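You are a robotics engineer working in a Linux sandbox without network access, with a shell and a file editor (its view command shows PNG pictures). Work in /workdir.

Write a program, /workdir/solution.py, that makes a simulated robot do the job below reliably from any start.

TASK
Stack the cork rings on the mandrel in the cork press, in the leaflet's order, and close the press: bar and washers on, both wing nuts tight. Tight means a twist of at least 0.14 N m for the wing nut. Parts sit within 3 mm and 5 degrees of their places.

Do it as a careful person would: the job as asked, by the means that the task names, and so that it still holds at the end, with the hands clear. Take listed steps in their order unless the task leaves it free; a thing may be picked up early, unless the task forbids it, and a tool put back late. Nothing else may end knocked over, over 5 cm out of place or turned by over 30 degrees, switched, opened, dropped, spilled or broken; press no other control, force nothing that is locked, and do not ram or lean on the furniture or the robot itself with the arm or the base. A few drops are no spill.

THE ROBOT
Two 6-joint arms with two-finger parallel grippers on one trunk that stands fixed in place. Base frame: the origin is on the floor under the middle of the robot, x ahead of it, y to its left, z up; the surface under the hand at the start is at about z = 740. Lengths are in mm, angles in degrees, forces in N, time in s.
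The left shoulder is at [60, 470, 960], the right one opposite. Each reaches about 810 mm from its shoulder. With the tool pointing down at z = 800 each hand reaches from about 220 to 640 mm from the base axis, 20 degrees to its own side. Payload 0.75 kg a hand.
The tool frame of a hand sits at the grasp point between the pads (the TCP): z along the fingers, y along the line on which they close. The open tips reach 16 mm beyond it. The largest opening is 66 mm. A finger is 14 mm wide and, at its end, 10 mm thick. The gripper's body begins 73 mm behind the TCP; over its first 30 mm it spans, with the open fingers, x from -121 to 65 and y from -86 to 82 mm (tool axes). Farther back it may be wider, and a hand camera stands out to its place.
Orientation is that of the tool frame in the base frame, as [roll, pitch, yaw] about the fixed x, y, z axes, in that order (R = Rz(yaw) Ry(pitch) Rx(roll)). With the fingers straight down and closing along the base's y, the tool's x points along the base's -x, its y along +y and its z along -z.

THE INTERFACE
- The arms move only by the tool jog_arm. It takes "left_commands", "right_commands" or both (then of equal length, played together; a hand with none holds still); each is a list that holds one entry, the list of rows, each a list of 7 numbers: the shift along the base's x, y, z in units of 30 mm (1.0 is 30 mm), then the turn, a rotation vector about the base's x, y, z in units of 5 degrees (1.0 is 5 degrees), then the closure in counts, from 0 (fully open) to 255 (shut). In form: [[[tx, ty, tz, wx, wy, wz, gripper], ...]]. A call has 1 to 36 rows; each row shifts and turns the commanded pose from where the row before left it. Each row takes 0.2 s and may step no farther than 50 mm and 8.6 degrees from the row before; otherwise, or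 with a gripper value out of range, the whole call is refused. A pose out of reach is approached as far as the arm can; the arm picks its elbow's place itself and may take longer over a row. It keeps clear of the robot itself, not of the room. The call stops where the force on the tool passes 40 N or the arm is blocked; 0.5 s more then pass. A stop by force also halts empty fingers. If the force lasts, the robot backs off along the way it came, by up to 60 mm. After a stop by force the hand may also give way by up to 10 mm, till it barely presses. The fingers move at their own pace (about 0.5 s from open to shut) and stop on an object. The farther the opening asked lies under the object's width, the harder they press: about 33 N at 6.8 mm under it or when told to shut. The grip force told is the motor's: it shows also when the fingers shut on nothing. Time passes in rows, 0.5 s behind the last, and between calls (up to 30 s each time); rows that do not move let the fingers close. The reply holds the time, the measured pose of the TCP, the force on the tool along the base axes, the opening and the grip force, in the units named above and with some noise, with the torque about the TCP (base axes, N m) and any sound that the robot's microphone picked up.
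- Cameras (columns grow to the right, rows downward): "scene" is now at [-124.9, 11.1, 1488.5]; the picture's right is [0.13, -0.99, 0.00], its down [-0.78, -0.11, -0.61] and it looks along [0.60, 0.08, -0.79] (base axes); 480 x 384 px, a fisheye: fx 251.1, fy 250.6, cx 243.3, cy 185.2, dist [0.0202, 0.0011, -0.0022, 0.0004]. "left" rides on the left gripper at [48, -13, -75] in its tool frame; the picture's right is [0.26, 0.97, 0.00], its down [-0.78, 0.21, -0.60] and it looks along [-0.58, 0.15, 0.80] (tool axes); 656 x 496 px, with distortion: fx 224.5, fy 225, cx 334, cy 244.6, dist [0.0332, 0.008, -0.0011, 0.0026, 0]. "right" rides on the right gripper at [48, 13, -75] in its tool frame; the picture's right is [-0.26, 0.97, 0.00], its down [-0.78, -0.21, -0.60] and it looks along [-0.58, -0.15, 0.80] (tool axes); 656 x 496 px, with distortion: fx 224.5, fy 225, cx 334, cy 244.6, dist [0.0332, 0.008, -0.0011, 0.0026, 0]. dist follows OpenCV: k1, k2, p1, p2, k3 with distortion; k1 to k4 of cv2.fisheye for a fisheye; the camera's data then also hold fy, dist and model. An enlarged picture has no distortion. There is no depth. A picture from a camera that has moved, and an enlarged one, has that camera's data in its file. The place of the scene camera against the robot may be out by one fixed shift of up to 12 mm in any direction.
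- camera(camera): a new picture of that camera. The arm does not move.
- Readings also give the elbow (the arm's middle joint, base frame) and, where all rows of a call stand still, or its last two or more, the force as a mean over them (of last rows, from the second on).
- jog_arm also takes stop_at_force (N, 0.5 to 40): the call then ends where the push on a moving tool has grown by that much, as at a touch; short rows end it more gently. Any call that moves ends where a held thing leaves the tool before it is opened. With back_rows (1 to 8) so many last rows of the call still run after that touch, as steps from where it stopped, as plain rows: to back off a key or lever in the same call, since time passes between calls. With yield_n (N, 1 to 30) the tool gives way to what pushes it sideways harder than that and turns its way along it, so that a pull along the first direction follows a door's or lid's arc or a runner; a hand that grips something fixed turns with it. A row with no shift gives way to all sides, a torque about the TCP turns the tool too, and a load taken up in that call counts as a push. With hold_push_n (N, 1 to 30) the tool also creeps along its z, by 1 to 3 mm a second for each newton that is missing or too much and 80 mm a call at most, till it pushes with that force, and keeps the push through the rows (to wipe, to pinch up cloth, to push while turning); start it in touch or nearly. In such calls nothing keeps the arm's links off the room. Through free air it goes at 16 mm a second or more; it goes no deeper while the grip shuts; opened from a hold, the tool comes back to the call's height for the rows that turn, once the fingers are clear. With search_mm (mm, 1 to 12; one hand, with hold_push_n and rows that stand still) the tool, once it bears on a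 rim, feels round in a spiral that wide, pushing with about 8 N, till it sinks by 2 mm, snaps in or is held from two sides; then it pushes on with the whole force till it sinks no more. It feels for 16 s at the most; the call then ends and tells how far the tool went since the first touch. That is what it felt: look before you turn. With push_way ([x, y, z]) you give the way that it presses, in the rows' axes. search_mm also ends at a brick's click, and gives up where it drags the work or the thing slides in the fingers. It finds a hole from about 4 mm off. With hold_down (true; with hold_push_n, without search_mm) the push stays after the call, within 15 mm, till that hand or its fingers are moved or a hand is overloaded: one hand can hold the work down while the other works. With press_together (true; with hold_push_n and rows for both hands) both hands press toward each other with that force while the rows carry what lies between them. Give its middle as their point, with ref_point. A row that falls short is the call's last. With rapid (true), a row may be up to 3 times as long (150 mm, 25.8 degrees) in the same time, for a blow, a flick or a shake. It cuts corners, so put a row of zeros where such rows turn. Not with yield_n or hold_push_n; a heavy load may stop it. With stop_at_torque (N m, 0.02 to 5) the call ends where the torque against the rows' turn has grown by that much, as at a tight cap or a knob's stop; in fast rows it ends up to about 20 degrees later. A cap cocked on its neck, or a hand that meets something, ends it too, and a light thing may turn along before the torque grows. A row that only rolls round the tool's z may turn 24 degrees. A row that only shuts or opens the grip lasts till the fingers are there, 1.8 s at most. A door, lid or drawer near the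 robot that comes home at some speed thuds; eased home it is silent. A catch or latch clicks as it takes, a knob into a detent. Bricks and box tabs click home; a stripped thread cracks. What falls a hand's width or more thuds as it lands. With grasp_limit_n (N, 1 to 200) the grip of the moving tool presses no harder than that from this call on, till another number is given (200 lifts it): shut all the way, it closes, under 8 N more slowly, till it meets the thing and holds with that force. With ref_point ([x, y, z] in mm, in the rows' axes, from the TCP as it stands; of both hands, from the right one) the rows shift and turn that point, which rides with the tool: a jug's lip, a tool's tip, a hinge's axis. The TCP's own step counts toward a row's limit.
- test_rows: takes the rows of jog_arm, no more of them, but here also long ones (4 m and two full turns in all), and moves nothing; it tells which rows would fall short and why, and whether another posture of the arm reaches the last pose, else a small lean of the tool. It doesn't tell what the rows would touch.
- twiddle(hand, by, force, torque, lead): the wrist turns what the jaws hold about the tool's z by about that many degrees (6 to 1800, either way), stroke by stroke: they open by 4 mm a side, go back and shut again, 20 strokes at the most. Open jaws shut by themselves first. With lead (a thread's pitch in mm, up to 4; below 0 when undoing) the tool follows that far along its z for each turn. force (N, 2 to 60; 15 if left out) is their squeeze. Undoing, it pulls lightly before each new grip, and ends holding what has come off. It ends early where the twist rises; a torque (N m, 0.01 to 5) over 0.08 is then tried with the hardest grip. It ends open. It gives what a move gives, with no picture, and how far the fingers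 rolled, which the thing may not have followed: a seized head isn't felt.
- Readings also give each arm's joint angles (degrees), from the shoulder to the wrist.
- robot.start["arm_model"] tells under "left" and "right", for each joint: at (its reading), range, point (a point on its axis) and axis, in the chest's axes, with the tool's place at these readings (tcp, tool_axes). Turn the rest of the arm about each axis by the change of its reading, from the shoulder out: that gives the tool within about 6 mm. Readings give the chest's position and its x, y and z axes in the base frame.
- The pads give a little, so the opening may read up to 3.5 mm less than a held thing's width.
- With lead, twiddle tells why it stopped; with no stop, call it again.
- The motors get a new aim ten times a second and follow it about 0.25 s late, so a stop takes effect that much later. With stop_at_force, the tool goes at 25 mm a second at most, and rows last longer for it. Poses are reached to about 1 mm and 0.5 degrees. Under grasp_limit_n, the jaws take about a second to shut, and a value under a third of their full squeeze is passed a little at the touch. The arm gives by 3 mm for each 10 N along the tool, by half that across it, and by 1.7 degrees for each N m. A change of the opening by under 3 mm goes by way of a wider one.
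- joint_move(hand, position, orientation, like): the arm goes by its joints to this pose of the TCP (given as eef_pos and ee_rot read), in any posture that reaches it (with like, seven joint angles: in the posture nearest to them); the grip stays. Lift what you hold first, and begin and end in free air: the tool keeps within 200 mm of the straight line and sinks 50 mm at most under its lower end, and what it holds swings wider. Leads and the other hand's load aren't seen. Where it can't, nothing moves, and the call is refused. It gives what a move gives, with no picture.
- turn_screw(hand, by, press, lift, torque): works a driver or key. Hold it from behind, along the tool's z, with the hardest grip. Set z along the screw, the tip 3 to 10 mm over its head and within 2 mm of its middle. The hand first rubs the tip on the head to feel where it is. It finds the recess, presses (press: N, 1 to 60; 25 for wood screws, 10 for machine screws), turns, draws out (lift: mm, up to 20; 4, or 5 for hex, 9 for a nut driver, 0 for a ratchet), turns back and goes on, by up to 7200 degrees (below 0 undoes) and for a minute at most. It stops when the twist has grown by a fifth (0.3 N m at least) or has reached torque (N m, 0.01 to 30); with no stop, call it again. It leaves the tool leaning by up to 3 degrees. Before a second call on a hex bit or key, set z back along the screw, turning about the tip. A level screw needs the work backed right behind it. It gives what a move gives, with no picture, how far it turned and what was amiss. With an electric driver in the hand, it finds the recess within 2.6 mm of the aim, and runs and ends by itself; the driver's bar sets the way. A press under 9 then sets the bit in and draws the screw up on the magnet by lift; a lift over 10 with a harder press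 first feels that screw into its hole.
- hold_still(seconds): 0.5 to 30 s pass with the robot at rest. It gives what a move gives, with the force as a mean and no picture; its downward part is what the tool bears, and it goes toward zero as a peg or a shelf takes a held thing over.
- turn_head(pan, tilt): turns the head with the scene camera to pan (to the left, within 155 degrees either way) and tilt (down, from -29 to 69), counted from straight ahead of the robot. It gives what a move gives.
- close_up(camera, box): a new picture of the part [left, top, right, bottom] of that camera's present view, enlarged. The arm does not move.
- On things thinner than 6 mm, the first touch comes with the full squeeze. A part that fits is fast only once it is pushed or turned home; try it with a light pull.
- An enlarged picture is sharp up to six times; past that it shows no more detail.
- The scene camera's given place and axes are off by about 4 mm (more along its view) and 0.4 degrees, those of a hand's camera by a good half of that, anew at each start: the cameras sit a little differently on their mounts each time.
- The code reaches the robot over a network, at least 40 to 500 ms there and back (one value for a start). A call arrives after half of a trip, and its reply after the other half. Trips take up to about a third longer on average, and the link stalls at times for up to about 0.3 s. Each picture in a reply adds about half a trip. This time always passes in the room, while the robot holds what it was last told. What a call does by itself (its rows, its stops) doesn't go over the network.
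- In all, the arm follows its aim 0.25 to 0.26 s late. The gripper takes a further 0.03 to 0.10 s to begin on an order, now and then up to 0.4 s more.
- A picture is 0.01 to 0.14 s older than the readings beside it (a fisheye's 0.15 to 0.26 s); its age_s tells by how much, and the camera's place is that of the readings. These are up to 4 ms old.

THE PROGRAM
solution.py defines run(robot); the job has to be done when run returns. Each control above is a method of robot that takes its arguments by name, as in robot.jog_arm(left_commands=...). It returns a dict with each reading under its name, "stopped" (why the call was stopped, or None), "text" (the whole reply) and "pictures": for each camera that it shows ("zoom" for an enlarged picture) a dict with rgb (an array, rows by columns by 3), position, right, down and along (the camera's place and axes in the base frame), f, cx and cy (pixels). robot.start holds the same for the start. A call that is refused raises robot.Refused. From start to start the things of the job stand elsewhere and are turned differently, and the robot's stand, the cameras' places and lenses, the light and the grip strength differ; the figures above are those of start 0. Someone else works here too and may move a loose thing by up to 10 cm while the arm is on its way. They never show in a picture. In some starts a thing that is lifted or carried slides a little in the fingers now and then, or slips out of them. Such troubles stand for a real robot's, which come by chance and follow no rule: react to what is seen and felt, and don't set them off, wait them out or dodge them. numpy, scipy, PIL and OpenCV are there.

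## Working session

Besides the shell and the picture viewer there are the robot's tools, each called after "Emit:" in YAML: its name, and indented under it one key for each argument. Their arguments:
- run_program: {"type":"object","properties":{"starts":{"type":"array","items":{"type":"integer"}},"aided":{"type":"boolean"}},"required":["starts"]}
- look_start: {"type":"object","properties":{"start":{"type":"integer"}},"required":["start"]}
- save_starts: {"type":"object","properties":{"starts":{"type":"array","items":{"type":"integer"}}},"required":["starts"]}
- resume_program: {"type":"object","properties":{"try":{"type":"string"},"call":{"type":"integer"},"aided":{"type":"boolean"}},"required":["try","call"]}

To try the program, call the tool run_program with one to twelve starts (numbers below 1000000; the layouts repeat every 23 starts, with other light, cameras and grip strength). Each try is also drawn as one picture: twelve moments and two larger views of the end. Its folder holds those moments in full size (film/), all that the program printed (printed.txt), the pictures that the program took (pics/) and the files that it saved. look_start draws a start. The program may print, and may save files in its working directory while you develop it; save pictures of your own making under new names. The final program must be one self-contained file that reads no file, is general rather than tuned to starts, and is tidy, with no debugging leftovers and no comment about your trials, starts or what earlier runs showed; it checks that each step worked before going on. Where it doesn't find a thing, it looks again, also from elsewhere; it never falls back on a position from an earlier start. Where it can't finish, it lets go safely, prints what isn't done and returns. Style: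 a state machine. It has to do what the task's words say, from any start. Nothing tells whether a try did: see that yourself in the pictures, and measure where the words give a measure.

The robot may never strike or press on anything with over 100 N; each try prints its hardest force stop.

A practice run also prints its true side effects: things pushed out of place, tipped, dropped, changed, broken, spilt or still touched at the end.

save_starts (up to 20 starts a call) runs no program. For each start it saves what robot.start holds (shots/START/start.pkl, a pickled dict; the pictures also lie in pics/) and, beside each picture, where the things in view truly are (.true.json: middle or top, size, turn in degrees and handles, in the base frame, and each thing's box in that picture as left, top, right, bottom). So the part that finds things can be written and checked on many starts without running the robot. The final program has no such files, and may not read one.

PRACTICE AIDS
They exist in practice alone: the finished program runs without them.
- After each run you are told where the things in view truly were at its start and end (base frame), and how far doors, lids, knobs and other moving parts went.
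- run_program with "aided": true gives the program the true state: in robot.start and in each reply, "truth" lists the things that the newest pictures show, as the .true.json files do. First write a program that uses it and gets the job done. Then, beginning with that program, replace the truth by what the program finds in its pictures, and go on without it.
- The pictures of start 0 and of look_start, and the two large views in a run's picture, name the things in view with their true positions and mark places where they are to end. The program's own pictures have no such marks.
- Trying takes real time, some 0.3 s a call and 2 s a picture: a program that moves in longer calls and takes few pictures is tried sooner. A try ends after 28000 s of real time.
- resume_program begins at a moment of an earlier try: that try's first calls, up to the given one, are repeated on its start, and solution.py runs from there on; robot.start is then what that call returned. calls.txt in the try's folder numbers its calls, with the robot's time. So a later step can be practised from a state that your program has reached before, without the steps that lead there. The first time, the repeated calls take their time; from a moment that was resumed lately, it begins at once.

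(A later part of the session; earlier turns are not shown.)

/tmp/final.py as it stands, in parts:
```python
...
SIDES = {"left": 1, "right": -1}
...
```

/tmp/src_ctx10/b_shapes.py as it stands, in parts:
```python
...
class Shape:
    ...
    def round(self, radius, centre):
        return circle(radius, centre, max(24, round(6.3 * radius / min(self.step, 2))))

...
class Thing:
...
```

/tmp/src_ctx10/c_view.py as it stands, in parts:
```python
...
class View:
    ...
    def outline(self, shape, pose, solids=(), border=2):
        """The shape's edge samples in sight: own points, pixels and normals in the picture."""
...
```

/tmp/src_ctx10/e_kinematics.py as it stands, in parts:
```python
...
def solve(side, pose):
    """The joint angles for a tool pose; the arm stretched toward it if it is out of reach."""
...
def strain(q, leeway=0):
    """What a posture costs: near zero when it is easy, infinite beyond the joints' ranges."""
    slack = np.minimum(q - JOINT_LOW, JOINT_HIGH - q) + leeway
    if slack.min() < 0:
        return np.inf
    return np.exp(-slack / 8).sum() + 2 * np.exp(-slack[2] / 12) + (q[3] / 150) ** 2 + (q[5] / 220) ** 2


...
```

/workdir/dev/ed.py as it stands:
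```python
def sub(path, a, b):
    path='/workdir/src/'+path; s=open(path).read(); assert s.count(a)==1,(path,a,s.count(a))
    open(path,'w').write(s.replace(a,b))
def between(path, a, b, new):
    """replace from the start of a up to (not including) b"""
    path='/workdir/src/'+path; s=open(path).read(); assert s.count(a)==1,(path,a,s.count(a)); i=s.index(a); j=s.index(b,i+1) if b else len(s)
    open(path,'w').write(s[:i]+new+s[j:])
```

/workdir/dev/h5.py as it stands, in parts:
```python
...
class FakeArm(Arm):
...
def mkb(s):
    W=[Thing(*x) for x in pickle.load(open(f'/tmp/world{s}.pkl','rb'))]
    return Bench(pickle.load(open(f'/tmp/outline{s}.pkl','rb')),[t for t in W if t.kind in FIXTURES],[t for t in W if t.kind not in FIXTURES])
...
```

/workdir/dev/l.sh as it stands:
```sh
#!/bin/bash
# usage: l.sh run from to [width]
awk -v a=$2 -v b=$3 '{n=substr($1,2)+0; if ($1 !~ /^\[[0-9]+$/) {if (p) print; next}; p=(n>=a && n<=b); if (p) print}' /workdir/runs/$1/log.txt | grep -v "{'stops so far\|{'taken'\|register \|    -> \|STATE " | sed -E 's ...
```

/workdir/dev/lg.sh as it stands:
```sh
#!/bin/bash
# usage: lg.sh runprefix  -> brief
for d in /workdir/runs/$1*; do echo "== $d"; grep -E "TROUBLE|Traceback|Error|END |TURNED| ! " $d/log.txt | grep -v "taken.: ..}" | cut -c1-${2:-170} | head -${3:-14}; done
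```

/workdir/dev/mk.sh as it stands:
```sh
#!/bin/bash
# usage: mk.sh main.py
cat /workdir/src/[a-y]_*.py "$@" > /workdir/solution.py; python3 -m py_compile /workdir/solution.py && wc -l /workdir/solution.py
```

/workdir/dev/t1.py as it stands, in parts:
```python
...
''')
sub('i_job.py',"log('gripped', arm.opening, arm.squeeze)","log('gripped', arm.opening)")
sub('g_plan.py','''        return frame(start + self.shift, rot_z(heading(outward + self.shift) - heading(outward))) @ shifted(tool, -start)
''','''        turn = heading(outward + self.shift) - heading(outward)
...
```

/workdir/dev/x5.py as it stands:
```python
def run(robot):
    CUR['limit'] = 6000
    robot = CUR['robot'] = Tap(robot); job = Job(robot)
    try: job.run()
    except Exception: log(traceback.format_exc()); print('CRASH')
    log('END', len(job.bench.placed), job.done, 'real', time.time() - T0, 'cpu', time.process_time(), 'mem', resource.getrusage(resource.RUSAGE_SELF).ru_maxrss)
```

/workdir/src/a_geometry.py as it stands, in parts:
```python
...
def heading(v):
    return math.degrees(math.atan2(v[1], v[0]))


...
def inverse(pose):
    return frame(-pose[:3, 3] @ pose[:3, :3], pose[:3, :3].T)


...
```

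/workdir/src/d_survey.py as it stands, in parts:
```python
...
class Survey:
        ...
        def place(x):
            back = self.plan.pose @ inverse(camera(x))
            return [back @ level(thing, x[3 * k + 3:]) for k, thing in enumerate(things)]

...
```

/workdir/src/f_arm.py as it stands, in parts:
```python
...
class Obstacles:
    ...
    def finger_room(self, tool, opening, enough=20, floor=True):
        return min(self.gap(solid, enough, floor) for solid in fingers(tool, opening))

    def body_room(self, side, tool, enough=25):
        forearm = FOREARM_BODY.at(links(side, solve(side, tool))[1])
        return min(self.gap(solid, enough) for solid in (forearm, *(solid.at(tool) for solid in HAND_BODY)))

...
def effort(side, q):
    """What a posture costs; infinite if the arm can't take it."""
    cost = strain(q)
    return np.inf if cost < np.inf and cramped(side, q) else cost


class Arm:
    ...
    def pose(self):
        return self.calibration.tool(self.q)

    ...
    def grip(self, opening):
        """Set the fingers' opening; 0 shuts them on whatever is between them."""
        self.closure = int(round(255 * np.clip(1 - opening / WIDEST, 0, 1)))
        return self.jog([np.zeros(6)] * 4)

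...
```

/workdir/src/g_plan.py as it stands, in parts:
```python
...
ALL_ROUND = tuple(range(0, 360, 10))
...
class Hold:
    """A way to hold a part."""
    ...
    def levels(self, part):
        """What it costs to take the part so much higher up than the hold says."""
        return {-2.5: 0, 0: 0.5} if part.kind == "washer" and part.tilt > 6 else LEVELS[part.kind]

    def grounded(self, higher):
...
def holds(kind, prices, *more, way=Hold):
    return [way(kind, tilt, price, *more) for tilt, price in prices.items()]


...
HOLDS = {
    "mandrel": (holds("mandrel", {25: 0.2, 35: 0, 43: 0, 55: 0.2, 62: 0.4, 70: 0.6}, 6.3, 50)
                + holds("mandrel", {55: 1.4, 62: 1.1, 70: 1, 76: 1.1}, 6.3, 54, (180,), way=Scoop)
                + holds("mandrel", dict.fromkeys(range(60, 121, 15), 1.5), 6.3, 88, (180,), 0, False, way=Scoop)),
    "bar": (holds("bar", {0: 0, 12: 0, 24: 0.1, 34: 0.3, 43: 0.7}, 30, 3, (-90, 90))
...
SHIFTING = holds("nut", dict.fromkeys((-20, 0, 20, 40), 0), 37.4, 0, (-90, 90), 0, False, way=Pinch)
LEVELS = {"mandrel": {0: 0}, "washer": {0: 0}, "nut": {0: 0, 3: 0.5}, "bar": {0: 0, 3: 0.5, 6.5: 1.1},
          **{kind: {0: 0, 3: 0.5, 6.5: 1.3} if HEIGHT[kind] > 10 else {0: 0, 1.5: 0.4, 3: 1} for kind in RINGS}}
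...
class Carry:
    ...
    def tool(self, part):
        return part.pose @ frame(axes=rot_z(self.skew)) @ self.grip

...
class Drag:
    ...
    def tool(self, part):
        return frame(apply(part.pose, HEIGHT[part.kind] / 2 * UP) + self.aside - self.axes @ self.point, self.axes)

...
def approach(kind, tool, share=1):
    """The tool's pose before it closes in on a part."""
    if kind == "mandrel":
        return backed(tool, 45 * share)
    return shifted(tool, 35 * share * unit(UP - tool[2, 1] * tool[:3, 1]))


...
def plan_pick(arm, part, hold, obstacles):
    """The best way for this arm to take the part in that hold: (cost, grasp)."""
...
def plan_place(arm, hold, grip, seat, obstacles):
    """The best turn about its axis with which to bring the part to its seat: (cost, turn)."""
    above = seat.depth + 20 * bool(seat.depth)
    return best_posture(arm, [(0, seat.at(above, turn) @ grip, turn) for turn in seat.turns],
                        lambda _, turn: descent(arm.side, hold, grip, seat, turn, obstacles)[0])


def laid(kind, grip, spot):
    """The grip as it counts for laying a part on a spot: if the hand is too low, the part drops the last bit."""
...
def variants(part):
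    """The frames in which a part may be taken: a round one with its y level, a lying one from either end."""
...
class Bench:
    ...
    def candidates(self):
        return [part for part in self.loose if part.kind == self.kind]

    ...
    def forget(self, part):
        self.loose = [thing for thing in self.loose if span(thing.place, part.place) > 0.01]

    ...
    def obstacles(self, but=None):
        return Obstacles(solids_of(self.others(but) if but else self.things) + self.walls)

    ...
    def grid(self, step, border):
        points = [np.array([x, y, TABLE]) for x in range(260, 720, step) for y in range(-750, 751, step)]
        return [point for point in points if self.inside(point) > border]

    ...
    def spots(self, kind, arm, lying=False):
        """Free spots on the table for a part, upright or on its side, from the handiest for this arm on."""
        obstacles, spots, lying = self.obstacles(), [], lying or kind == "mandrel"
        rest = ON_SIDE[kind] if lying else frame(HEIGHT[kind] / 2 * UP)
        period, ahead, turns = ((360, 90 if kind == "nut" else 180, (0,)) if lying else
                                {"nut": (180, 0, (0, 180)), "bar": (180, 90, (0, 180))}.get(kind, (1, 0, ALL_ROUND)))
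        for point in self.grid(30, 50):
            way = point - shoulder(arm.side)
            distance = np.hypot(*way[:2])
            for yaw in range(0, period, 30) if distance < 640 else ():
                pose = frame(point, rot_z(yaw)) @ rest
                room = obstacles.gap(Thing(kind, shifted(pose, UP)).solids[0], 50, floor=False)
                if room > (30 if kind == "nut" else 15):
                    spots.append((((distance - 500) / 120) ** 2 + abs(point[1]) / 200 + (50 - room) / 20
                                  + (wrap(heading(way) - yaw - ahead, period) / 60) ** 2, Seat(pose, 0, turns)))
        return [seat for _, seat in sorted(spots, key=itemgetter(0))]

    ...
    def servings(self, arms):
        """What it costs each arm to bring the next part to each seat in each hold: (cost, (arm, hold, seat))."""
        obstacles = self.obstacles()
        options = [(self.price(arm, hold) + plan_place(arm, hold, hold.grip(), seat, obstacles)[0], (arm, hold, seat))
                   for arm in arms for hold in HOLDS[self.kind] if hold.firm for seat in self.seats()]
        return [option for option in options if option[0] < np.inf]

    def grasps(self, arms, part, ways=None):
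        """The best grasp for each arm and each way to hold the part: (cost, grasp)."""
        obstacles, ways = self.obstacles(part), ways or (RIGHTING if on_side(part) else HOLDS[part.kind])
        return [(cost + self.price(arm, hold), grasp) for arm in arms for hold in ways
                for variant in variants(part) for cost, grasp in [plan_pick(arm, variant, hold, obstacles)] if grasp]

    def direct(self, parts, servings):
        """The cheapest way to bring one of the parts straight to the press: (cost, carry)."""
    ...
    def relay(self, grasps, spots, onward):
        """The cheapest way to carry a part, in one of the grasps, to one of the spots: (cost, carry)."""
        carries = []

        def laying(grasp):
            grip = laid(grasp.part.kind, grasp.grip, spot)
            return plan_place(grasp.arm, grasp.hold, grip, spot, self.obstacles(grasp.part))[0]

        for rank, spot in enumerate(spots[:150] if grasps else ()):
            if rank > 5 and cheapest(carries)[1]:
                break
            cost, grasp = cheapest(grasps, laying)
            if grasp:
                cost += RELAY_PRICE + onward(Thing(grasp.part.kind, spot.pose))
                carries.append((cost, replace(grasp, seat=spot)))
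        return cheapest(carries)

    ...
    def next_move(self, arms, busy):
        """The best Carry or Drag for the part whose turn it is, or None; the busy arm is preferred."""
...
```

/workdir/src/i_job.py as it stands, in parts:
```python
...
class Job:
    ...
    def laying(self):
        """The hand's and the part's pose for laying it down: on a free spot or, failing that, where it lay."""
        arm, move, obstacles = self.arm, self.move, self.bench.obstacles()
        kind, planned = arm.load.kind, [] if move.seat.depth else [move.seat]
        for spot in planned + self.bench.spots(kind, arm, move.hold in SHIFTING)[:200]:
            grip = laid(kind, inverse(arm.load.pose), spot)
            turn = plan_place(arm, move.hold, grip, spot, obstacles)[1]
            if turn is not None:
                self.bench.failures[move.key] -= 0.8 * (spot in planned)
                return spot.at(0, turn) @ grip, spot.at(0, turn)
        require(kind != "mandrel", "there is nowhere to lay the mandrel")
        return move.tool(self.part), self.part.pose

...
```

```bash
cd /workdir/dev; export OMP_NUM_THREADS=1 OPENBLAS_NUM_THREADS=1; cat > k1.py <<'E'
from h5 import *
b=mkb(11); arms=[FakeArm(k) for k in SIDES]
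for t in b.fixtures: print(t.kind,t.place,heading(t.pose[:3,0]))
m=b.candidates[0]; print(m.place,m.tilt)
S=b.servings(arms)
for c,(a,h,s) in S: print('serve',a.side,type(h).__name__,h.tilt,round(c,2))
G=b.grasps(arms,m)
for c,g in G: print('grasp',g.arm.side,type(g.hold).__name__,g.hold.tilt,round(c,2))
for arm in arms:
    sp=b.spots('mandrel',arm); print(arm.side,len(sp),[ (s.pose[:2,3].round().tolist(),round(heading(s.pose[:3,2]))) for s in sp[:12]])
sp=b.spots('mandrel',arms[0])
for s in sp[:12]:
    print(s.pose[:2,3],round(heading(s.pose[:3,2])),[round(plan_place(g.arm,g.hold,laid('mandrel',g.grip,s),s,b.obstacles(m))[0],1) for c,g in G], b.direct([Thing('mandrel',s.pose)],S)[0])
E
python3 k1.py
```

```text
press [472.62 218.99 740.  ] 0.16027744896634874
ring board [482.53 479.09 740.  ] -2.294115210048648
parts board [466.14 -65.61 740.  ] 0.6392433093417206
leaflet [718.52 154.38 740.  ] 4.413230108951382
[ 533.69 -135.13  835.95] 0.39300521420446666
serve left Hold 35 1.5
serve left Hold 43 1.04
serve left Hold 55 1.23
serve left Hold 62 1.48
serve left Hold 70 1.73
serve left Scoop 55 2.51
serve left Scoop 62 2.21
serve left Scoop 70 2.22
serve left Scoop 76 3.14
grasp right Hold 25 0.47
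grasp right Hold 35 0.43
grasp right Hold 43 0.55
grasp right Hold 55 0.93
grasp right Hold 62 1.25
grasp right Hold 70 1.68
left 382 [([350.0, 90.0], 60), ([350.0, 120.0], 60), ([380.0, 60.0], 180), ([410.0, 60.0], 180), ([350.0, 60.0], 180), ([350.0, 150.0], 90), ([440.0, 60.0], 180), ([350.0, 60.0], 60), ([380.0, 150.0], 90), ([470.0, 60.0], 180), ([350.0, 150.0], 60), ([500.0, 60.0], 180)]
right 68 [([500.0, -210.0], 180), ([470.0, -210.0], 180), ([530.0, -210.0], 180), ([440.0, -210.0], 180), ([560.0, -210.0], 180), ([350.0, 90.0], -120), ([350.0, 60.0], -120), ([410.0, -210.0], 180), ([560.0, -210.0], -150), ([590.0, -210.0], 180), ([380.0, -210.0], 180), ([650.0, -240.0], -120)]
[350.  90.] 60 [inf, inf, inf, inf, inf, inf] 2.017141936928375
[350. 120.] 60 [inf, inf, inf, inf, inf, inf] 1.9732284477265716
[380.  60.] 180 [inf, inf, inf, inf, inf, inf] 2.5186799270248477
[410.  60.] 180 [inf, inf, inf, inf, inf, inf] 3.63833783009716
[350.  60.] 180 [inf, inf, inf, inf, inf, inf] 2.0811603945671235
[350. 150.] 90 [inf, inf, inf, inf, inf, inf] 1.9161390728848655
[440.  60.] 180 [inf, inf, inf, inf, inf, inf] 4.229677115261612
[350.  60.] 60 [inf, inf, inf, inf, inf, inf] 2.0747886278132652
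[380. 150.] 90 [inf, inf, inf, inf, inf, inf] 3.8209651212684466
[470.  60.] 180 [inf, inf, inf, inf, inf, inf] 4.5241823255469615
[350. 150.] 60 [inf, inf, inf, inf, inf, inf] 1.9592465505758951
[500.  60.] 180 [inf, inf, inf, inf, inf, inf] 4.992087175336087
```

```bash
cd /workdir/dev; export OMP_NUM_THREADS=1 OPENBLAS_NUM_THREADS=1; cat > e1.py <<'E'
from ed import *
between('g_plan.py', '''        period, ahead, turns = ((360, 90 if''', '''        for point in self.grid(30, 50):''', '''        period, ahead, turns = {"mandrel": (180, 0, (0,)), "nut": (360, 90, (0,)) if lying else (180, 0, (0, 180)),
                                "bar": (180, 90, (0, 180))}.get(kind, (1, 0, ALL_ROUND))
''')
sub('g_plan.py', "for yaw in range(0, period, 30) if distance", "for yaw in range(0, 360 if lying else period, 30) if distance")
sub('g_plan.py', "enumerate(spots[:150] if grasps", "enumerate(spots[:300] if grasps")
sub('i_job.py', "move.hold in SHIFTING)[:200]", "move.hold in SHIFTING)[:300]")
E
python3 e1.py; cat > k1.py <<'E'
from h5 import *
lib.log=print
b=mkb(11); arms=[FakeArm(k) for k in SIDES]
for i in range(2):
    t=time.time(); m=b.next_move(arms,None); print(time.time()-t,m.arm.side,m.hold.__class__.__name__,m.hold.tilt,m.grounded,m.opening,m.seat.pose[:3,3],heading(m.seat.pose[:3,2]),m.tool(m.part)[:3,2])
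    if not m.seat.depth: print('drop',(m.seat.pose@laid('mandrel',m.grip,m.seat)@inverse(m.grip))[:3,3])
    b.forget(m.part); b.loose.append(Thing('mandrel',m.seat.pose))
E
python3 k1.py
```

```text
move mandrel inf [inf inf inf] 1.3408519768994889Traceback (most recent call last):
  File "/workdir/dev/k1.py", line 5, in <module>
    t=time.time(); m=b.next_move(arms,None); print(time.time()-t,m.arm.side,m.hold.__class__.__name__,m.hold.tilt,m.grounded,m.opening,m.seat.pose[:3,3],heading(m.seat.pose[:3,2]),m.tool(m.part)[:3,2])
                                                                 ^^^^^
AttributeError: 'NoneType' object has no attribute 'arm'
```

```bash
cd /workdir/dev; export OMP_NUM_THREADS=1 OPENBLAS_NUM_THREADS=1; cat > k1.py <<'E'
from h5 import *
b=mkb(11); arms=[FakeArm(k) for k in SIDES]
m=b.candidates[0]
S=b.servings(arms); G=b.grasps(arms,m); sp=b.spots('mandrel',arms[0]); print(len(sp)); ob=b.obstacles(m)
n=0
for i,s in enumerate(sp):
    for c,g in G[-1:]:
        tool=s.pose@laid('mandrel',g.grip,s); q=solve('right',tool)
        if strain(q)<9:
            n+=1
            if n<14: print(i,s.pose[:2,3],round(heading(s.pose[:3,2])),tool[:3,3],tool[:3,2],q,strain(q),effort('right',q),ob.finger_room(tool,22,floor=False),ob.body_room('right',tool), plan_place(g.arm,g.hold,laid('mandrel',g.grip,s),s,ob)[0],b.direct([Thing('mandrel',s.pose)],S)[0])
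E
python3 k1.py
```

```text
382
9 [350.  60.] 180 [374.54  60.   757.09] [ 0.34 -0.   -0.94] [  65.08   65.2    41.67  -19.89   65.76 -107.86] 1.6611134438941746 1.6611134438941746 -0.7294005786758362 25 inf 2.0811603945671235
```

```bash
cd /workdir/dev; export OMP_NUM_THREADS=1 OPENBLAS_NUM_THREADS=1; cat > k1.py <<'E'
from h5 import *
b=mkb(11); arms=[FakeArm(k) for k in SIDES]
print(b.outline[:,:2].round().tolist())
for t in b.loose: print(t.kind,t.place.round(),end='; ')
m=b.candidates[0]; ob=b.obstacles(m); v=variants(m)[0]
print()
for height in (50,80,110):
  for tilt in (55,58,62,70):
    h=Hold('mandrel',tilt,0,6.3,height)
    o=[]
    for turn in ALL_ROUND:
        tool=v.pose@h.grip(turn); q=solve('left',tool); q2=solve('left',approach('mandrel',tool))
        if strain(q)<9: o.append((round(strain(q),1),round(strain(q2),1),round(ob.body_room('left',tool)),q[[2,3,4]].round().tolist()))
    print(height,tilt,o, plan_pick(arms[0],v,h,ob)[0])
S=b.servings(arms); G=b.grasps(arms,m); sp=b.spots('mandrel',arms[0]); n=0
for i,s in enumerate(sp):
    for c,g in G:
        tool=s.pose@laid('mandrel',g.grip,s); q=solve('right',tool)
        if strain(q)<9:
            n+=1
            if n<24: print(i,g.hold.tilt,s.pose[:2,3],round(heading(s.pose[:3,2])),tool[:3,3],q,round(effort('right',q),1),round(ob.finger_room(tool,22,floor=False),1),round(ob.body_room('right',tool)))
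E
python3 k1.py
```

```text
[[889.0, -327.0], [878.0, -327.0], [531.0, -293.0], [490.0, -286.0], [338.0, -256.0], [284.0, -244.0], [278.0, -242.0], [276.0, -237.0], [274.0, 309.0], [274.0, 817.0], [364.0, 819.0], [859.0, 819.0], [889.0, 817.0]]
mandrel [ 534. -135.  836.]; bar [596. -46. 754.]; plain [308. 428. 746.]; burl [331. 289. 746.]; plain [578. 274. 746.]; plain [644. 388. 746.]; burl [407. 487. 754.]; plain [339. 608. 746.]; plain [338. 712. 746.]; plain [543. 212. 746.]; green [473. 438. 755.]; burl [538. 411. 753.]; red [411. 637. 743.]; red [470. 668. 744.]; washer [416.  93. 742.]; nut [ 374. -149.  752.]; nut [ 548. -264.  744.]; washer [603. 182. 741.]; 
50 55 [] inf
50 58 [] inf
50 62 [] inf
50 70 [] inf
80 55 [(np.float64(2.6), inf, 25, [34.0, 4.0, 23.0])] inf
80 58 [(np.float64(2.4), inf, 25, [38.0, -29.0, 20.0]), (np.float64(2.4), inf, 25, [40.0, 5.0, 16.0]), (np.float64(2.6), np.float64(1.3), 25, [36.0, 34.0, 23.0])] 2.6806611739689696
80 62 [(np.float64(2.4), inf, 25, [42.0, 51.0, 17.0])] inf
80 70 [] inf
110 55 [(np.float64(2.8), np.float64(0.9), 25, [31.0, -19.0, 29.0]), (np.float64(2.3), np.float64(1.0), 25, [34.0, 3.0, 26.0]), (np.float64(3.2), np.float64(0.8), 25, [29.0, 24.0, 31.0])] 2.444193284193342
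110 58 [(np.float64(2.0), np.float64(1.2), 25, [37.0, -25.0, 23.0]), (np.float64(1.9), inf, 25, [40.0, 5.0, 19.0]), (np.float64(2.2), np.float64(1.0), 25, [36.0, 31.0, 25.0])] 2.139755360422296
110 62 [(np.float64(2.4), np.float64(0.9), 25, [35.0, -51.0, 28.0]), (np.float64(2.0), inf, 25, [43.0, -39.0, 16.0]), (np.float64(2.0), np.float64(1.5), 25, [42.0, 45.0, 19.0]), (np.float64(3.0), np.float64(0.9), 25, [32.0, 52.0, 32.0])] 2.0648833063745378
110 70 [(np.float64(2.0), np.float64(1.2), 25, [44.0, -82.0, 24.0]), (np.float64(2.2), np.float64(1.1), 25, [41.0, 80.0, 27.0])] 2.284111038512484
5 35 [380.  60.] 180 [400.02  60.   754.09] [ 71.59  67.38  53.01 -64.91  59.11 -72.49] 1.5 -4.0 -29
5 43 [380.  60.] 180 [400.5  60.  755.3] [ 69.85  65.72  51.58 -54.46  57.55 -81.37] 1.3 -2.8 -7
5 55 [380.  60.] 180 [401.86  60.   756.55] [ 66.79  65.48  46.07 -37.83  59.26 -95.99] 1.5 -1.8 25
5 62 [380.  60.] 180 [402.98  60.   756.94] [  64.81   66.93   40.43  -28.48   62.99 -104.2 ] 1.9 -1.4 25
9 35 [350.  60.] 180 [370.02  60.   754.09] [ 74.56  65.37  57.37 -65.22  60.42 -68.79] inf -2.3 -29
9 43 [350.  60.] 180 [370.5  60.  755.3] [ 72.76  63.39  56.52 -55.34  58.13 -77.1 ] inf -1.9 -7
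9 55 [350.  60.] 180 [371.86  60.   756.55] [ 69.58  62.37  52.52 -39.21  58.25 -91.2 ] inf -1.4 25
9 62 [350.  60.] 180 [372.98  60.   756.94] [ 67.53  63.02  48.45 -29.85  60.65 -99.39] inf -1.1 25
9 70 [350.  60.] 180 [374.54  60.   757.09] [  65.08   65.2    41.67  -19.89   65.76 -107.86] 1.7 -0.7 25
11 35 [350. 150.] -90 [350.   170.02 754.09] [58.67 67.18 53.45 72.16 26.58 90.54] 1.8 20 -29
21 25 [350. 150.] -120 [359.95 167.24 752.2 ] [  66.45   65.03   65.78 -159.26   16.7   -17.21] inf 20 -56
21 43 [350. 150.] -120 [360.25 167.75 755.3 ] [  66.04   64.46   54.24  -17.18   15.1  -159.25] 2.9 20 -7
```

```bash
cd /workdir/dev; export OMP_NUM_THREADS=1 OPENBLAS_NUM_THREADS=1; cat > e1.py <<'E'
from ed import *
sub('g_plan.py', '''0.6}, 6.3, 50)
''', '''0.6}, 6.3, 50)
                + holds("mandrel", {55: 1, 62: 1, 70: 1}, 6.3, 110, ALL_ROUND, 0, False)
''')
E
python3 e1.py; cat > k1.py <<'E'
from h5 import *
lib.log=print
b=mkb(11); arms=[FakeArm(k) for k in SIDES]
for i in range(2):
    t=time.time(); m=b.next_move(arms,None); print(time.time()-t,m.arm.side,m.hold.__class__.__name__,m.hold.tilt,m.grounded,m.opening,m.seat.pose[:3,3],heading(m.seat.pose[:3,2]),m.tool(m.part)[:3,2])
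    if not m.seat.depth: print('drop',(m.seat.pose@laid('mandrel',m.grip,m.seat)@inverse(m.grip))[:3,3])
    b.forget(m.part); b.loose.append(Thing('mandrel',m.seat.pose))
E
python3 k1.py; cd ..; dev/mk.sh dev/hooks.py dev/x5.py; python3 dev/fin.py
```

```text
move mandrel 6.739237120743418 [ inf 6.74  inf] 1.3408519768994889
5.206484317779541 left Hold 62 False 20.3 [350.   120.   743.16] -120.00000000000004 [ 0.67 -0.58 -0.47]
drop [350.   120.   744.46]
move mandrel 2.2732284477265714 [2.27] 1.3408519768994889
1.147029161453247 left Hold 70 False 20.3 [472.62 218.99 832.  ] 0.0 [ 0.17  0.3  -0.94]
2864 /workdir/solution.py
unused var higher in grip
unused var part in levels
2767 lines
```

```bash
cd /workdir/dev; export OMP_NUM_THREADS=1 OPENBLAS_NUM_THREADS=1; cat > e1.py <<'E'
from ed import *
sub('g_plan.py', '''        return {-2.5: 0, 0: 0.5} if part.kind == "washer" and part.tilt > 6 else LEVELS[part.kind]
''', '''        if part.kind == "mandrel" and part.tilt > 45:
            return {}
        return {-2.5: 0, 0: 0.5} if part.kind == "washer" and part.tilt > 6 else LEVELS[part.kind]
''')
E
python3 e1.py; python3 k1.py; cd ..; dev/mk.sh dev/hooks.py dev/x5.py; sed -i "s/CUR\['limit'\] = 6000/CUR['limit'] = 4800/" dev/x5.py; dev/mk.sh dev/hooks.py dev/x5.py
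```

```text
move mandrel 7.532790062123855 [ inf 7.53  inf] 1.3408519768994889
4.319035530090332 left Hold 62 False 20.3 [350.   120.   743.16] -120.00000000000004 [ 0.67 -0.58 -0.47]
drop [350.   120.   744.46]
move mandrel 3.078328246275512 [3.08] 1.3408519768994889
1.2449870109558105 left Scoop 62 True 20.3 [472.62 218.99 832.  ] 0.0 [ 0.23  0.41 -0.88]
2866 /workdir/solution.py
2866 /workdir/solution.py
```

Emit:
run_program:
  starts: [80,81,86,90,74,71]

```text
start 80: the program ran to its end; ended at 2180 s after 1041 calls; force stops 0; side effects: none; picture: runs/035_start80/film.png
truly, at the start (base frame, mm): burl cork ring middle [333.0, 289.0, 746.0], turned -20.0 degrees; burl cork ring middle [410.0, 487.0, 754.0], turned 71.0 degrees; trim cork ring middle [474.0, 667.0, 743.0], turned -91.0 degrees; plain cork ring middle [342.0, 608.0, 746.0], turned 19.0 degrees; plain cork ring middle [545.0, 213.0, 746.0], turned -64.0 degrees; plain cork ring middle [646.0, 388.0, 746.0], turned -42.0 degrees; trim cork ring middle [475.0, 438.0, 756.0], turned -100.0 degrees; plain cork ring middle [341.0, 712.0, 746.0], turned 95.0 degrees; plain cork ring middle [311.0, 429.0, 746.0], turned 178.0 degrees; plain cork ring middle [580.0, 274.0, 746.0], turned 170.0 degrees; trim cork ring middle [414.0, 637.0, 743.0], turned -37.0 degrees; burl cork ring middle [539.0, 411.0, 754.0], turned -77.0 degrees; steel mandrel middle [534.0, -134.0, 836.0], turned 90.0 degrees; press bar middle [599.0, -46.0, 752.0], turned 136.0 degrees; wide washer middle [605.0, 183.0, 741.0], turned -19.0 degrees; wide washer middle [419.0, 94.0, 741.0], turned -149.0 degrees
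truly, at the end (base frame, mm): burl cork ring middle [476.0, 221.0, 896.0], turned -143.0 degrees; burl cork ring middle [475.0, 220.0, 789.0], turned -54.0 degrees; trim cork ring middle [475.0, 220.0, 798.0], turned 180.0 degrees; plain cork ring middle [475.0, 220.0, 808.0], turned -59.0 degrees; plain cork ring middle [476.0, 220.0, 877.0], turned 67.0 degrees; plain cork ring middle [475.0, 220.0, 820.0], turned -91.0 degrees; trim cork ring middle [476.0, 220.0, 842.0], turned -51.0 degrees; plain cork ring middle [476.0, 220.0, 833.0], turned 80.0 degrees; plain cork ring middle [476.0, 220.0, 864.0], turned 17.0 degrees; plain cork ring middle [476.0, 220.0, 852.0], turned 127.0 degrees; trim cork ring middle [476.0, 220.0, 886.0], turned -165.0 degrees; burl cork ring middle [475.0, 220.0, 776.0], turned -74.0 degrees; steel mandrel middle [475.0, 220.0, 832.0], turned 150.0 degrees; press bar middle [475.0, 220.0, 909.0], turned 90.0 degrees; wide washer middle [475.0, 162.0, 917.0], turned -167.0 degrees; wide washer middle [475.0, 278.0, 917.0], turned -91.0 degrees
The press is stacked and closed.

start 81: the program ran to its end; ended at 2851 s after 1044 calls; force stops 0; side effects: none; picture: runs/035_start81/film.png
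truly, at the start (base frame, mm): burl cork ring middle [341.0, 321.0, 746.0], turned 152.0 degrees; burl cork ring middle [554.0, 128.0, 746.0], turned -33.0 degrees; trim cork ring middle [368.0, 3.0, 743.0], turned -59.0 degrees; plain cork ring middle [354.0, 140.0, 746.0], turned -20.0 degrees; plain cork ring middle [530.0, 331.0, 759.0], turned 157.0 degrees; plain cork ring middle [581.0, 36.0, 746.0], turned 135.0 degrees; trim cork ring middle [489.0, 243.0, 751.0], turned 100.0 degrees; plain cork ring middle [700.0, 408.0, 746.0], turned 125.0 degrees; plain cork ring middle [436.0, 220.0, 758.0], turned 91.0 degrees; plain cork ring middle [644.0, 210.0, 746.0], turned -170.0 degrees; trim cork ring middle [331.0, 221.0, 743.0], turned 134.0 degrees; burl cork ring middle [329.0, -72.0, 746.0], turned 16.0 degrees; steel mandrel middle [633.0, -313.0, 836.0], turned 85.0 degrees; press bar middle [614.0, -192.0, 763.0], turned -109.0 degrees; wide washer middle [363.0, -388.0, 741.0], turned 40.0 degrees; wide washer middle [549.0, -241.0, 749.0], turned -89.0 degrees
truly, at the end (base frame, mm): burl cork ring middle [475.0, 20.0, 789.0], turned 86.0 degrees; trim cork ring middle [475.0, 20.0, 798.0], turned -58.0 degrees; plain cork ring middle [475.0, 20.0, 820.0], turned -59.0 degrees; plain cork ring middle [475.0, 20.0, 808.0], turned 51.0 degrees; burl cork ring middle [475.0, 20.0, 776.0], turned 122.0 degrees; press bar middle [475.0, 20.0, 912.0], turned -90.0 degrees; wing nut middle [409.0, -73.0, 746.0], turned 91.0 degrees; wing nut middle [316.0, -364.0, 749.0], turned 101.0 degrees; ring board middle [481.0, 303.0, 748.0], turned -87.0 degrees
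Not done: washer, nut, nut, tightening the wing nuts (there is no way to take the washer).

start 86: the program ran to its end; ended at 2866 s after 1089 calls; force stops 0; side effects: press washer on the floor; picture: runs/035_start86/film.png
truly, at the start (base frame, mm): burl cork ring middle [608.0, 196.0, 746.0], turned 52.0 degrees; burl cork ring middle [321.0, 335.0, 746.0], turned -144.0 degrees; trim cork ring middle [578.0, 363.0, 749.0], turned -82.0 degrees; plain cork ring middle [472.0, 219.0, 750.0], turned 172.0 degrees; plain cork ring middle [339.0, 405.0, 746.0], turned 18.0 degrees; plain cork ring middle [383.0, 217.0, 746.0], turned 121.0 degrees; trim cork ring middle [393.0, 549.0, 743.0], turned 6.0 degrees; plain cork ring middle [649.0, 424.0, 746.0], turned 29.0 degrees; plain cork ring middle [347.0, 67.0, 746.0], turned 94.0 degrees; trim cork ring middle [481.0, 579.0, 743.0], turned 117.0 degrees; burl cork ring middle [486.0, 502.0, 754.0], turned -97.0 degrees; steel mandrel middle [531.0, -186.0, 836.0], turned 85.0 degrees; press bar middle [317.0, -61.0, 747.0], turned -97.0 degrees; wide washer middle [393.0, -95.0, 749.0], turned 63.0 degrees; wide washer middle [358.0, -288.0, 741.0], turned -70.0 degrees; wing nut middle [490.0, -266.0, 749.0], turned -105.0 degrees
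truly, at the end (base frame, mm): press bar middle [475.0, 120.0, 909.0], turned -90.0 degrees; ring board middle [475.0, 390.0, 748.0], turned -90.0 degrees
Not done: washer, nut, nut, tightening the wing nuts (the washer wasn't found).

start 90: the program ran to its end; ended at 3994 s after 1445 calls; force stops 0; side effects: none; picture: runs/035_start90/film.png
truly, at the start (base frame, mm): burl cork ring middle [603.0, 203.0, 746.0], turned -119.0 degrees; burl cork ring middle [657.0, 271.0, 746.0], turned -151.0 degrees; trim cork ring middle [329.0, 247.0, 743.0], turned -169.0 degrees; plain cork ring middle [582.0, -60.0, 746.0], turned -10.0 degrees; plain cork ring middle [341.0, 12.0, 746.0], turned 51.0 degrees; plain cork ring middle [622.0, 40.0, 746.0], turned -140.0 degrees; trim cork ring middle [575.0, 395.0, 743.0], turned 168.0 degrees; plain cork ring middle [462.0, 85.0, 758.0], turned -7.0 degrees; plain cork ring middle [341.0, 366.0, 746.0], turned 27.0 degrees; plain cork ring middle [479.0, 364.0, 746.0], turned 63.0 degrees; trim cork ring middle [329.0, 139.0, 743.0], turned -31.0 degrees; burl cork ring middle [429.0, 142.0, 754.0], turned 157.0 degrees; steel mandrel middle [534.0, -386.0, 836.0], turned 92.0 degrees; press bar middle [355.0, -310.0, 757.0], turned 20.0 degrees; wide washer middle [474.0, -435.0, 741.0], turned 124.0 degrees; wide washer middle [631.0, -159.0, 741.0], turned -130.0 degrees
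truly, at the end (base frame, mm): press bar middle [475.0, -80.0, 911.0], turned 90.0 degrees; wing nut middle [406.0, -218.0, 757.0], turned 91.0 degrees; wing nut middle [310.0, -462.0, 749.0], turned 60.0 degrees; ring board middle [475.0, 190.0, 748.0], turned -90.0 degrees; leaflet middle [807.0, -12.0, 873.0], turned -96.0 degrees; hardware board middle [464.0, -318.0, 758.0], turned -89.0 degrees
CRASH

start 74: the program ran to its end; ended at 2146 s after 1139 calls; force stops 0; side effects: none; picture: runs/035_start74/film.png
truly, at the start (base frame, mm): burl cork ring middle [463.0, 49.0, 746.0], turned -115.0 degrees; burl cork ring middle [640.0, 82.0, 746.0], turned 14.0 degrees; trim cork ring middle [379.0, 225.0, 751.0], turned 124.0 degrees; plain cork ring middle [319.0, 279.0, 746.0], turned -167.0 degrees; plain cork ring middle [433.0, 404.0, 746.0], turned -63.0 degrees; plain cork ring middle [611.0, 189.0, 746.0], turned -68.0 degrees; trim cork ring middle [335.0, -25.0, 743.0], turned -132.0 degrees; plain cork ring middle [405.0, 4.0, 746.0], turned -154.0 degrees; plain cork ring middle [352.0, -118.0, 746.0], turned -76.0 degrees; plain cork ring middle [567.0, -17.0, 746.0], turned -44.0 degrees; trim cork ring middle [516.0, 297.0, 751.0], turned -147.0 degrees; burl cork ring middle [640.0, -124.0, 746.0], turned 91.0 degrees; steel mandrel middle [488.0, -394.0, 836.0], turned 99.0 degrees; press bar middle [372.0, -215.0, 747.0], turned -172.0 degrees; wide washer middle [511.0, -296.0, 746.0], turned -13.0 degrees; wide washer middle [409.0, -510.0, 741.0], turned -43.0 degrees
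truly, at the end (base frame, mm): burl cork ring middle [475.0, -80.0, 789.0], turned -120.0 degrees; burl cork ring middle [476.0, -80.0, 896.0], turned 10.0 degrees; trim cork ring middle [476.0, -80.0, 887.0], turned -160.0 degrees; plain cork ring middle [476.0, -80.0, 864.0], turned -86.0 degrees; plain cork ring middle [475.0, -80.0, 833.0], turned -29.0 degrees; plain cork ring middle [475.0, -80.0, 852.0], turned -92.0 degrees; trim cork ring middle [475.0, -80.0, 842.0], turned -119.0 degrees; plain cork ring middle [475.0, -80.0, 820.0], turned -162.0 degrees; plain cork ring middle [475.0, -80.0, 808.0], turned -15.0 degrees; plain cork ring middle [476.0, -80.0, 877.0], turned -48.0 degrees; trim cork ring middle [475.0, -80.0, 798.0], turned 150.0 degrees; burl cork ring middle [475.0, -80.0, 776.0], turned 37.0 degrees; steel mandrel middle [475.0, -80.0, 832.0], turned 180.0 degrees; press bar middle [476.0, -81.0, 909.0], turned -90.0 degrees; wide washer middle [476.0, -22.0, 917.0], turned -4.0 degrees; wide washer middle [476.0, -138.0, 917.0], turned 6.0 degrees
The press is stacked and closed.

start 71: the program ran to its end; ended at 3106 s after 1198 calls; force stops 0; side effects: press washer is still touched; picture: runs/035_start71/film.png
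truly, at the start (base frame, mm): burl cork ring middle [477.0, 408.0, 754.0], turned -107.0 degrees; burl cork ring middle [463.0, 485.0, 746.0], turned 22.0 degrees; trim cork ring middle [625.0, 294.0, 743.0], turned -129.0 degrees; plain cork ring middle [356.0, 138.0, 746.0], turned -16.0 degrees; plain cork ring middle [339.0, 55.0, 746.0], turned 179.0 degrees; plain cork ring middle [402.0, 242.0, 758.0], turned 161.0 degrees; trim cork ring middle [621.0, 140.0, 743.0], turned 16.0 degrees; plain cork ring middle [367.0, 305.0, 751.0], turned -4.0 degrees; plain cork ring middle [411.0, -68.0, 746.0], turned 48.0 degrees; plain cork ring middle [576.0, 70.0, 746.0], turned -133.0 degrees; trim cork ring middle [488.0, 135.0, 746.0], turned -29.0 degrees; burl cork ring middle [448.0, 182.0, 754.0], turned 168.0 degrees; steel mandrel middle [537.0, -306.0, 836.0], turned 91.0 degrees; press bar middle [420.0, -238.0, 760.0], turned -110.0 degrees; wide washer middle [607.0, -257.0, 741.0], turned 155.0 degrees; wide washer middle [401.0, 27.0, 741.0], turned 37.0 degrees
truly, at the end (base frame, mm): press bar middle [475.0, 20.0, 911.0], turned -90.0 degrees; wing nut middle [328.0, -17.0, 749.0], turned 71.0 degrees; wing nut middle [317.0, -112.0, 749.0], turned -3.0 degrees; ring board middle [475.0, 290.0, 748.0], turned -90.0 degrees
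Not done: washer, nut, nut, tightening the wing nuts (the washer wasn't found).
```

```bash
cd /workdir; dev/lg.sh 035 150 16
```

```text
== /workdir/runs/035_start71
[443 765s]    ! jog_arm {'stopped': 'stopped in row 11 (right hand): the held thing left the tool; the commanded pose is now the measured one', 'stopp
[443 765s] TROUBLE the hand couldn't get there
[497 878s] TROUBLE the washer wasn't gripped
[503 886s] TROUBLE the washer isn't where it was seen
[557 1009s]    ! jog_arm {'heard': 'thud'}
[558 1011s] TROUBLE the washer wasn't gripped
[563 1021s] TROUBLE the washer isn't where it was seen
[770 1717s] TROUBLE the washer wasn't found
[976 2414s] TROUBLE the washer wasn't found
[1196 3090s] TROUBLE the washer wasn't found
[1198 3106s] END 15 False real 4458.86 cpu 1403.88 mem 468720
== /workdir/runs/035_start74
[689 1383s] TROUBLE the washer lies otherwise than it seemed
[763 1525s] TROUBLE the nut wasn't gripped
[770 1564s] TROUBLE the nut lies otherwise than it seemed
[1089 2080s]    ! jog_arm {'stopped': 'stopped in row 3 (right hand): the held thing left the tool; the commanded pose is now the measured one', 'stop
[1107 2103s] TROUBLE the fingers didn't get astride the nut
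[1129 2131s]    ! jog_arm {'stopped': 'stopped in row 3 (right hand): the held thing left the tool; the commanded pose is now the measured one', 'stop
[1139 2146s] END 18 True real 2458.14 cpu 566.97 mem 273076
== /workdir/runs/035_start80
[104 228s] TROUBLE the burl isn't where it was seen
[536 1040s]    ! jog_arm {'stopped': 'stopped in row 6 (left hand): the held thing left the tool; the commanded pose is now the measured one', 'heard'
[536 1040s] TROUBLE the hand couldn't get there
[605 1202s] TROUBLE the hand couldn't get there
[634 1256s] TROUBLE the nut didn't take the thread
[651 1283s] TROUBLE the hand couldn't get there
[653 1292s] TROUBLE the hand couldn't get there
[654 1298s] TROUBLE the hand couldn't get there
[655 1330s] TROUBLE the hand couldn't get there
[656 1361s] TROUBLE the hand couldn't get there
[657 1393s] TROUBLE the hand couldn't get there
[658 1424s] TROUBLE the hand couldn't get there
[659 1456s] TROUBLE the hand couldn't get there
[660 1487s] TROUBLE the hand couldn't get there
[667 1530s] TROUBLE the nut isn't where it was seen
[943 2044s]    ! jog_arm {'stopped': 'stopped in row 3 (left hand): the held thing left the tool; the commanded pose is now the measured one', 'stoppe
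== /workdir/runs/035_start81
[469 860s] TROUBLE the washer wasn't gripped
[564 1020s] TROUBLE the washer isn't in its place
[581 1059s] TROUBLE the washer isn't where it was seen
[795 1909s] TROUBLE the washer wasn't found
[905 2347s] TROUBLE the washer lies otherwise than it seemed
[923 2389s] TROUBLE the washer wasn't gripped
[928 2395s] TROUBLE the washer isn't where it was seen
[992 2626s] TROUBLE the washer isn't where it was seen
[1040 2800s] TROUBLE the washer lies otherwise than it seemed
[1041 2813s] TROUBLE there is no way to take the washer
[1044 2851s] END 15 False real 3773.34 cpu 1278.62 mem 420612
== /workdir/runs/035_start86
[318 611s] TROUBLE the plain didn't go on
[570 1077s]    ! jog_arm {'heard': 'thud'}
[571 1079s] TROUBLE the washer wasn't gripped
[577 1087s] TROUBLE the washer isn't where it was seen
[625 1237s] TROUBLE the washer isn't where it was seen
[732 1611s] TROUBLE the washer lies otherwise than it seemed
[737 1628s] TROUBLE the washer lies otherwise than it seemed
[743 1648s] TROUBLE the washer lies otherwise than it seemed
[748 1666s] TROUBLE the washer isn't where it was seen
[804 1858s] TROUBLE the washer lies otherwise than it seemed
[805 1866s] TROUBLE there is no way to take the washer
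[838 1991s] TROUBLE the washer isn't where it was seen
[898 2213s] TROUBLE the washer isn't where it was seen
[1087 2848s] TROUBLE the washer wasn't found
[1089 2866s] END 15 False real 3612.55 cpu 1150.14 mem 347664
== /workdir/runs/035_start90
[213 479s] TROUBLE the red isn't where it was seen
[706 1437s] TROUBLE the washer isn't in its place
[1016 2564s] TROUBLE the washer isn't where it was seen
[1227 3260s] TROUBLE the washer wasn't found
[1250 3342s] TROUBLE the washer isn't where it was seen
[1445 3994s] Traceback (most recent call last):
    if time.time() - T0 > CUR.get('limit', 2700): raise SystemError('time limit')
SystemError: time limit
[1445 3994s] END 15 False real 4804.08 cpu 1693.02 mem 425840
```

```bash
cd /workdir; dev/l.sh 035_start71 425 562 150 | grep -v "sink \|near "
```

```text
425 down 9.78 [0.08 0.94 4.81] 0.41
429 fitted burl 0.88 [0.2 0.34 -0.18] 897.33 0.07 -20.18
429 PLACED burl 13 0.88 [0.2 0.34 -0.18 0.09 0.07 0.]
429 move bar 2.59 [2.59] 0.78
429 MOVE right bar [414.29 -245.25 760.46] 21.57 34 0 30 44 0 to [470.28 12.86 910.35]
436 sight bar 0.91 [-0.34 -0.52 0.26 0.61 1.03 -0.] [413.95 -245.77 760.72] 22.75
438 sight bar 0.83 [0.73 -0.05 0.44 0.52 1.12 -0.06] [414.69 -245.81 761.16] 23.98
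440 at part [-0.11 -0.08 -0.1 -0.1 0.18 0.28] 0.12
441 gripped 29.3
443 ! jog_arm {'stopped': 'stopped in row 11 (right hand): the held thing left the tool; the commanded pose is now the measured one', 'stopped in row 
443 TROUBLE the hand couldn't get there
446 anchored True [0.01 -0.84 0.11 1.04 -0.36 -1.33]
458 found [('bar', 387.0, -185.0, 759.0, 18, 0.78), ('washer', 396.0, 20.0, 741.0, 1, 0.73), ('washer', 602.0, -265.0, 741.0, 0, 0.71), ('nut', 312.0,
458 move bar 3.42 [3.42 7.49] 1.08
458 MOVE left bar [387.38 -185.16 758.82] 18.19 34 25 30 44 0 to [470.28 12.86 910.35]
464 sight bar 0.87 [-0.49 -0.02 0.08 -0.31 1.76 -0.51] [386.89 -185.18 758.9] 16.41
466 sight bar 0.75 [1.86 0.64 0.12 -0.04 -0.28 0.4] [388.76 -184.54 759.02] 16.69
467 at part [0.22 -0.27 0.89 -0.18 -0.03 -0.16] -0.78
468 gripped 28.8
473 inspect 0.74 [-0.8 0.03 -0.2 0.04 -0.39 0.19] 28.8
479 down 0 [-0.16 0.8 0.05] -0.59
483 fitted bar 0.87 [-0.08 0.56 -0.09] 910.26 0.34 0.22
483 PLACED bar 14 0.87 [-0.08 0.56 -0.09 -0.26 -0.23 0.29]
483 move washer 1.42 [1.42] 0.62
483 MOVE right washer [601.76 -264.59 740.89] 0.16 20 0 23.8 37.8 0 to [470.21 -45.14 918.35]
490 sight washer 0.62 [0.02 -0.1 0.37 0.53 -0.86 -0.] [601.78 -264.7 741.26] 0.98
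492 sight washer 0.71 [-0.22 -0.46 0.53 -0.48 0.37 -0.] [601.57 -265.16 741.79] 0.41
494 at part [1.98 -0.27 -0.64 0.34 -0.28 0.09] 5.02
496 gripped 0.0
497 TROUBLE the washer wasn't gripped
498 move washer 1.71 [1.71] 0.92
498 MOVE right washer [601.78 -264.7 741.26] 0.0 30 0 23.8 37.8 0 to [470.21 -45.14 918.35]
503 sight washer 0.15 [-15.92 -6.23 -5.73 -19.74 35.45 0.] [585.87 -270.92 735.53] 40.58
503 TROUBLE the washer isn't where it was seen
516 found [('nut', 312.0, -119.0, 744.0, 1, 0.69), ('nut', 323.0, -23.0, 745.0, 3, 0.64), ('washer', 396.0, 20.0, 741.0, 2, 0.62), ('washer', 575.0, -
516 move washer 2.78 [2.78] 0.92
516 MOVE right washer [575.43 -273.2 741.37] 1.19 20 0 23.8 37.8 0 to [470.21 -45.14 918.35]
521 sight washer 0.7 [0.55 -1.3 -1.56 0.55 -0.9 0.01] [575.98 -274.5 739.81] 0.39
523 sight washer 0.64 [-0.71 0.62 0.82 -0.12 0.56 -0.] [575.27 -273.88 740.63] 0.64
525 at part [1.58 0.49 -0.69 0.2 -0.62 0.08] 4.0
527 gripped 22.0
533 inspect 0.7 [-0.2 -0.17 0.58 -0.01 -2.73 -0.] 22.0
533 mouth 0.58 39 [0.08 0.11 0.]
538 down 0 [1.48 1.48 -5.21] 1.21
542 fitted washer 0.45 [-0.72 -1.04 -3.65] 914.92 5.28 -79.94
542 PLACED washer 15 0.45 [-0.72 -1.04 -3.65 3.12 -4. 0.01]
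542 move washer 3.25 [3.25 4.97] 0.92
542 MOVE left washer [395.64 20.15 741.39] 2.18 30 0 23.8 37.8 0 to [470.35 70.86 918.35]
550 sight washer 0.79 [0.47 0.78 0.16 0.16 2.04 0.] [396.11 20.94 741.55] 0.18
552 sight washer 0.81 [0.01 0.02 -0.55 0.03 0.02 0.] [396.12 20.96 740.99] 0.18
555 at part [1.27 -0.79 -0.65 0.02 0.05 -0.01] 3.96
557 ! jog_arm {'heard': 'thud'}
557 gripped 0.2
558 TROUBLE the washer wasn't gripped
559 move washer 2.97 [2.97 4.74] 0.62
559 MOVE left washer [396.11 20.94 741.05] 0.0 40 0 23.8 37.8 0 to [470.35 70.86 918.35]
```

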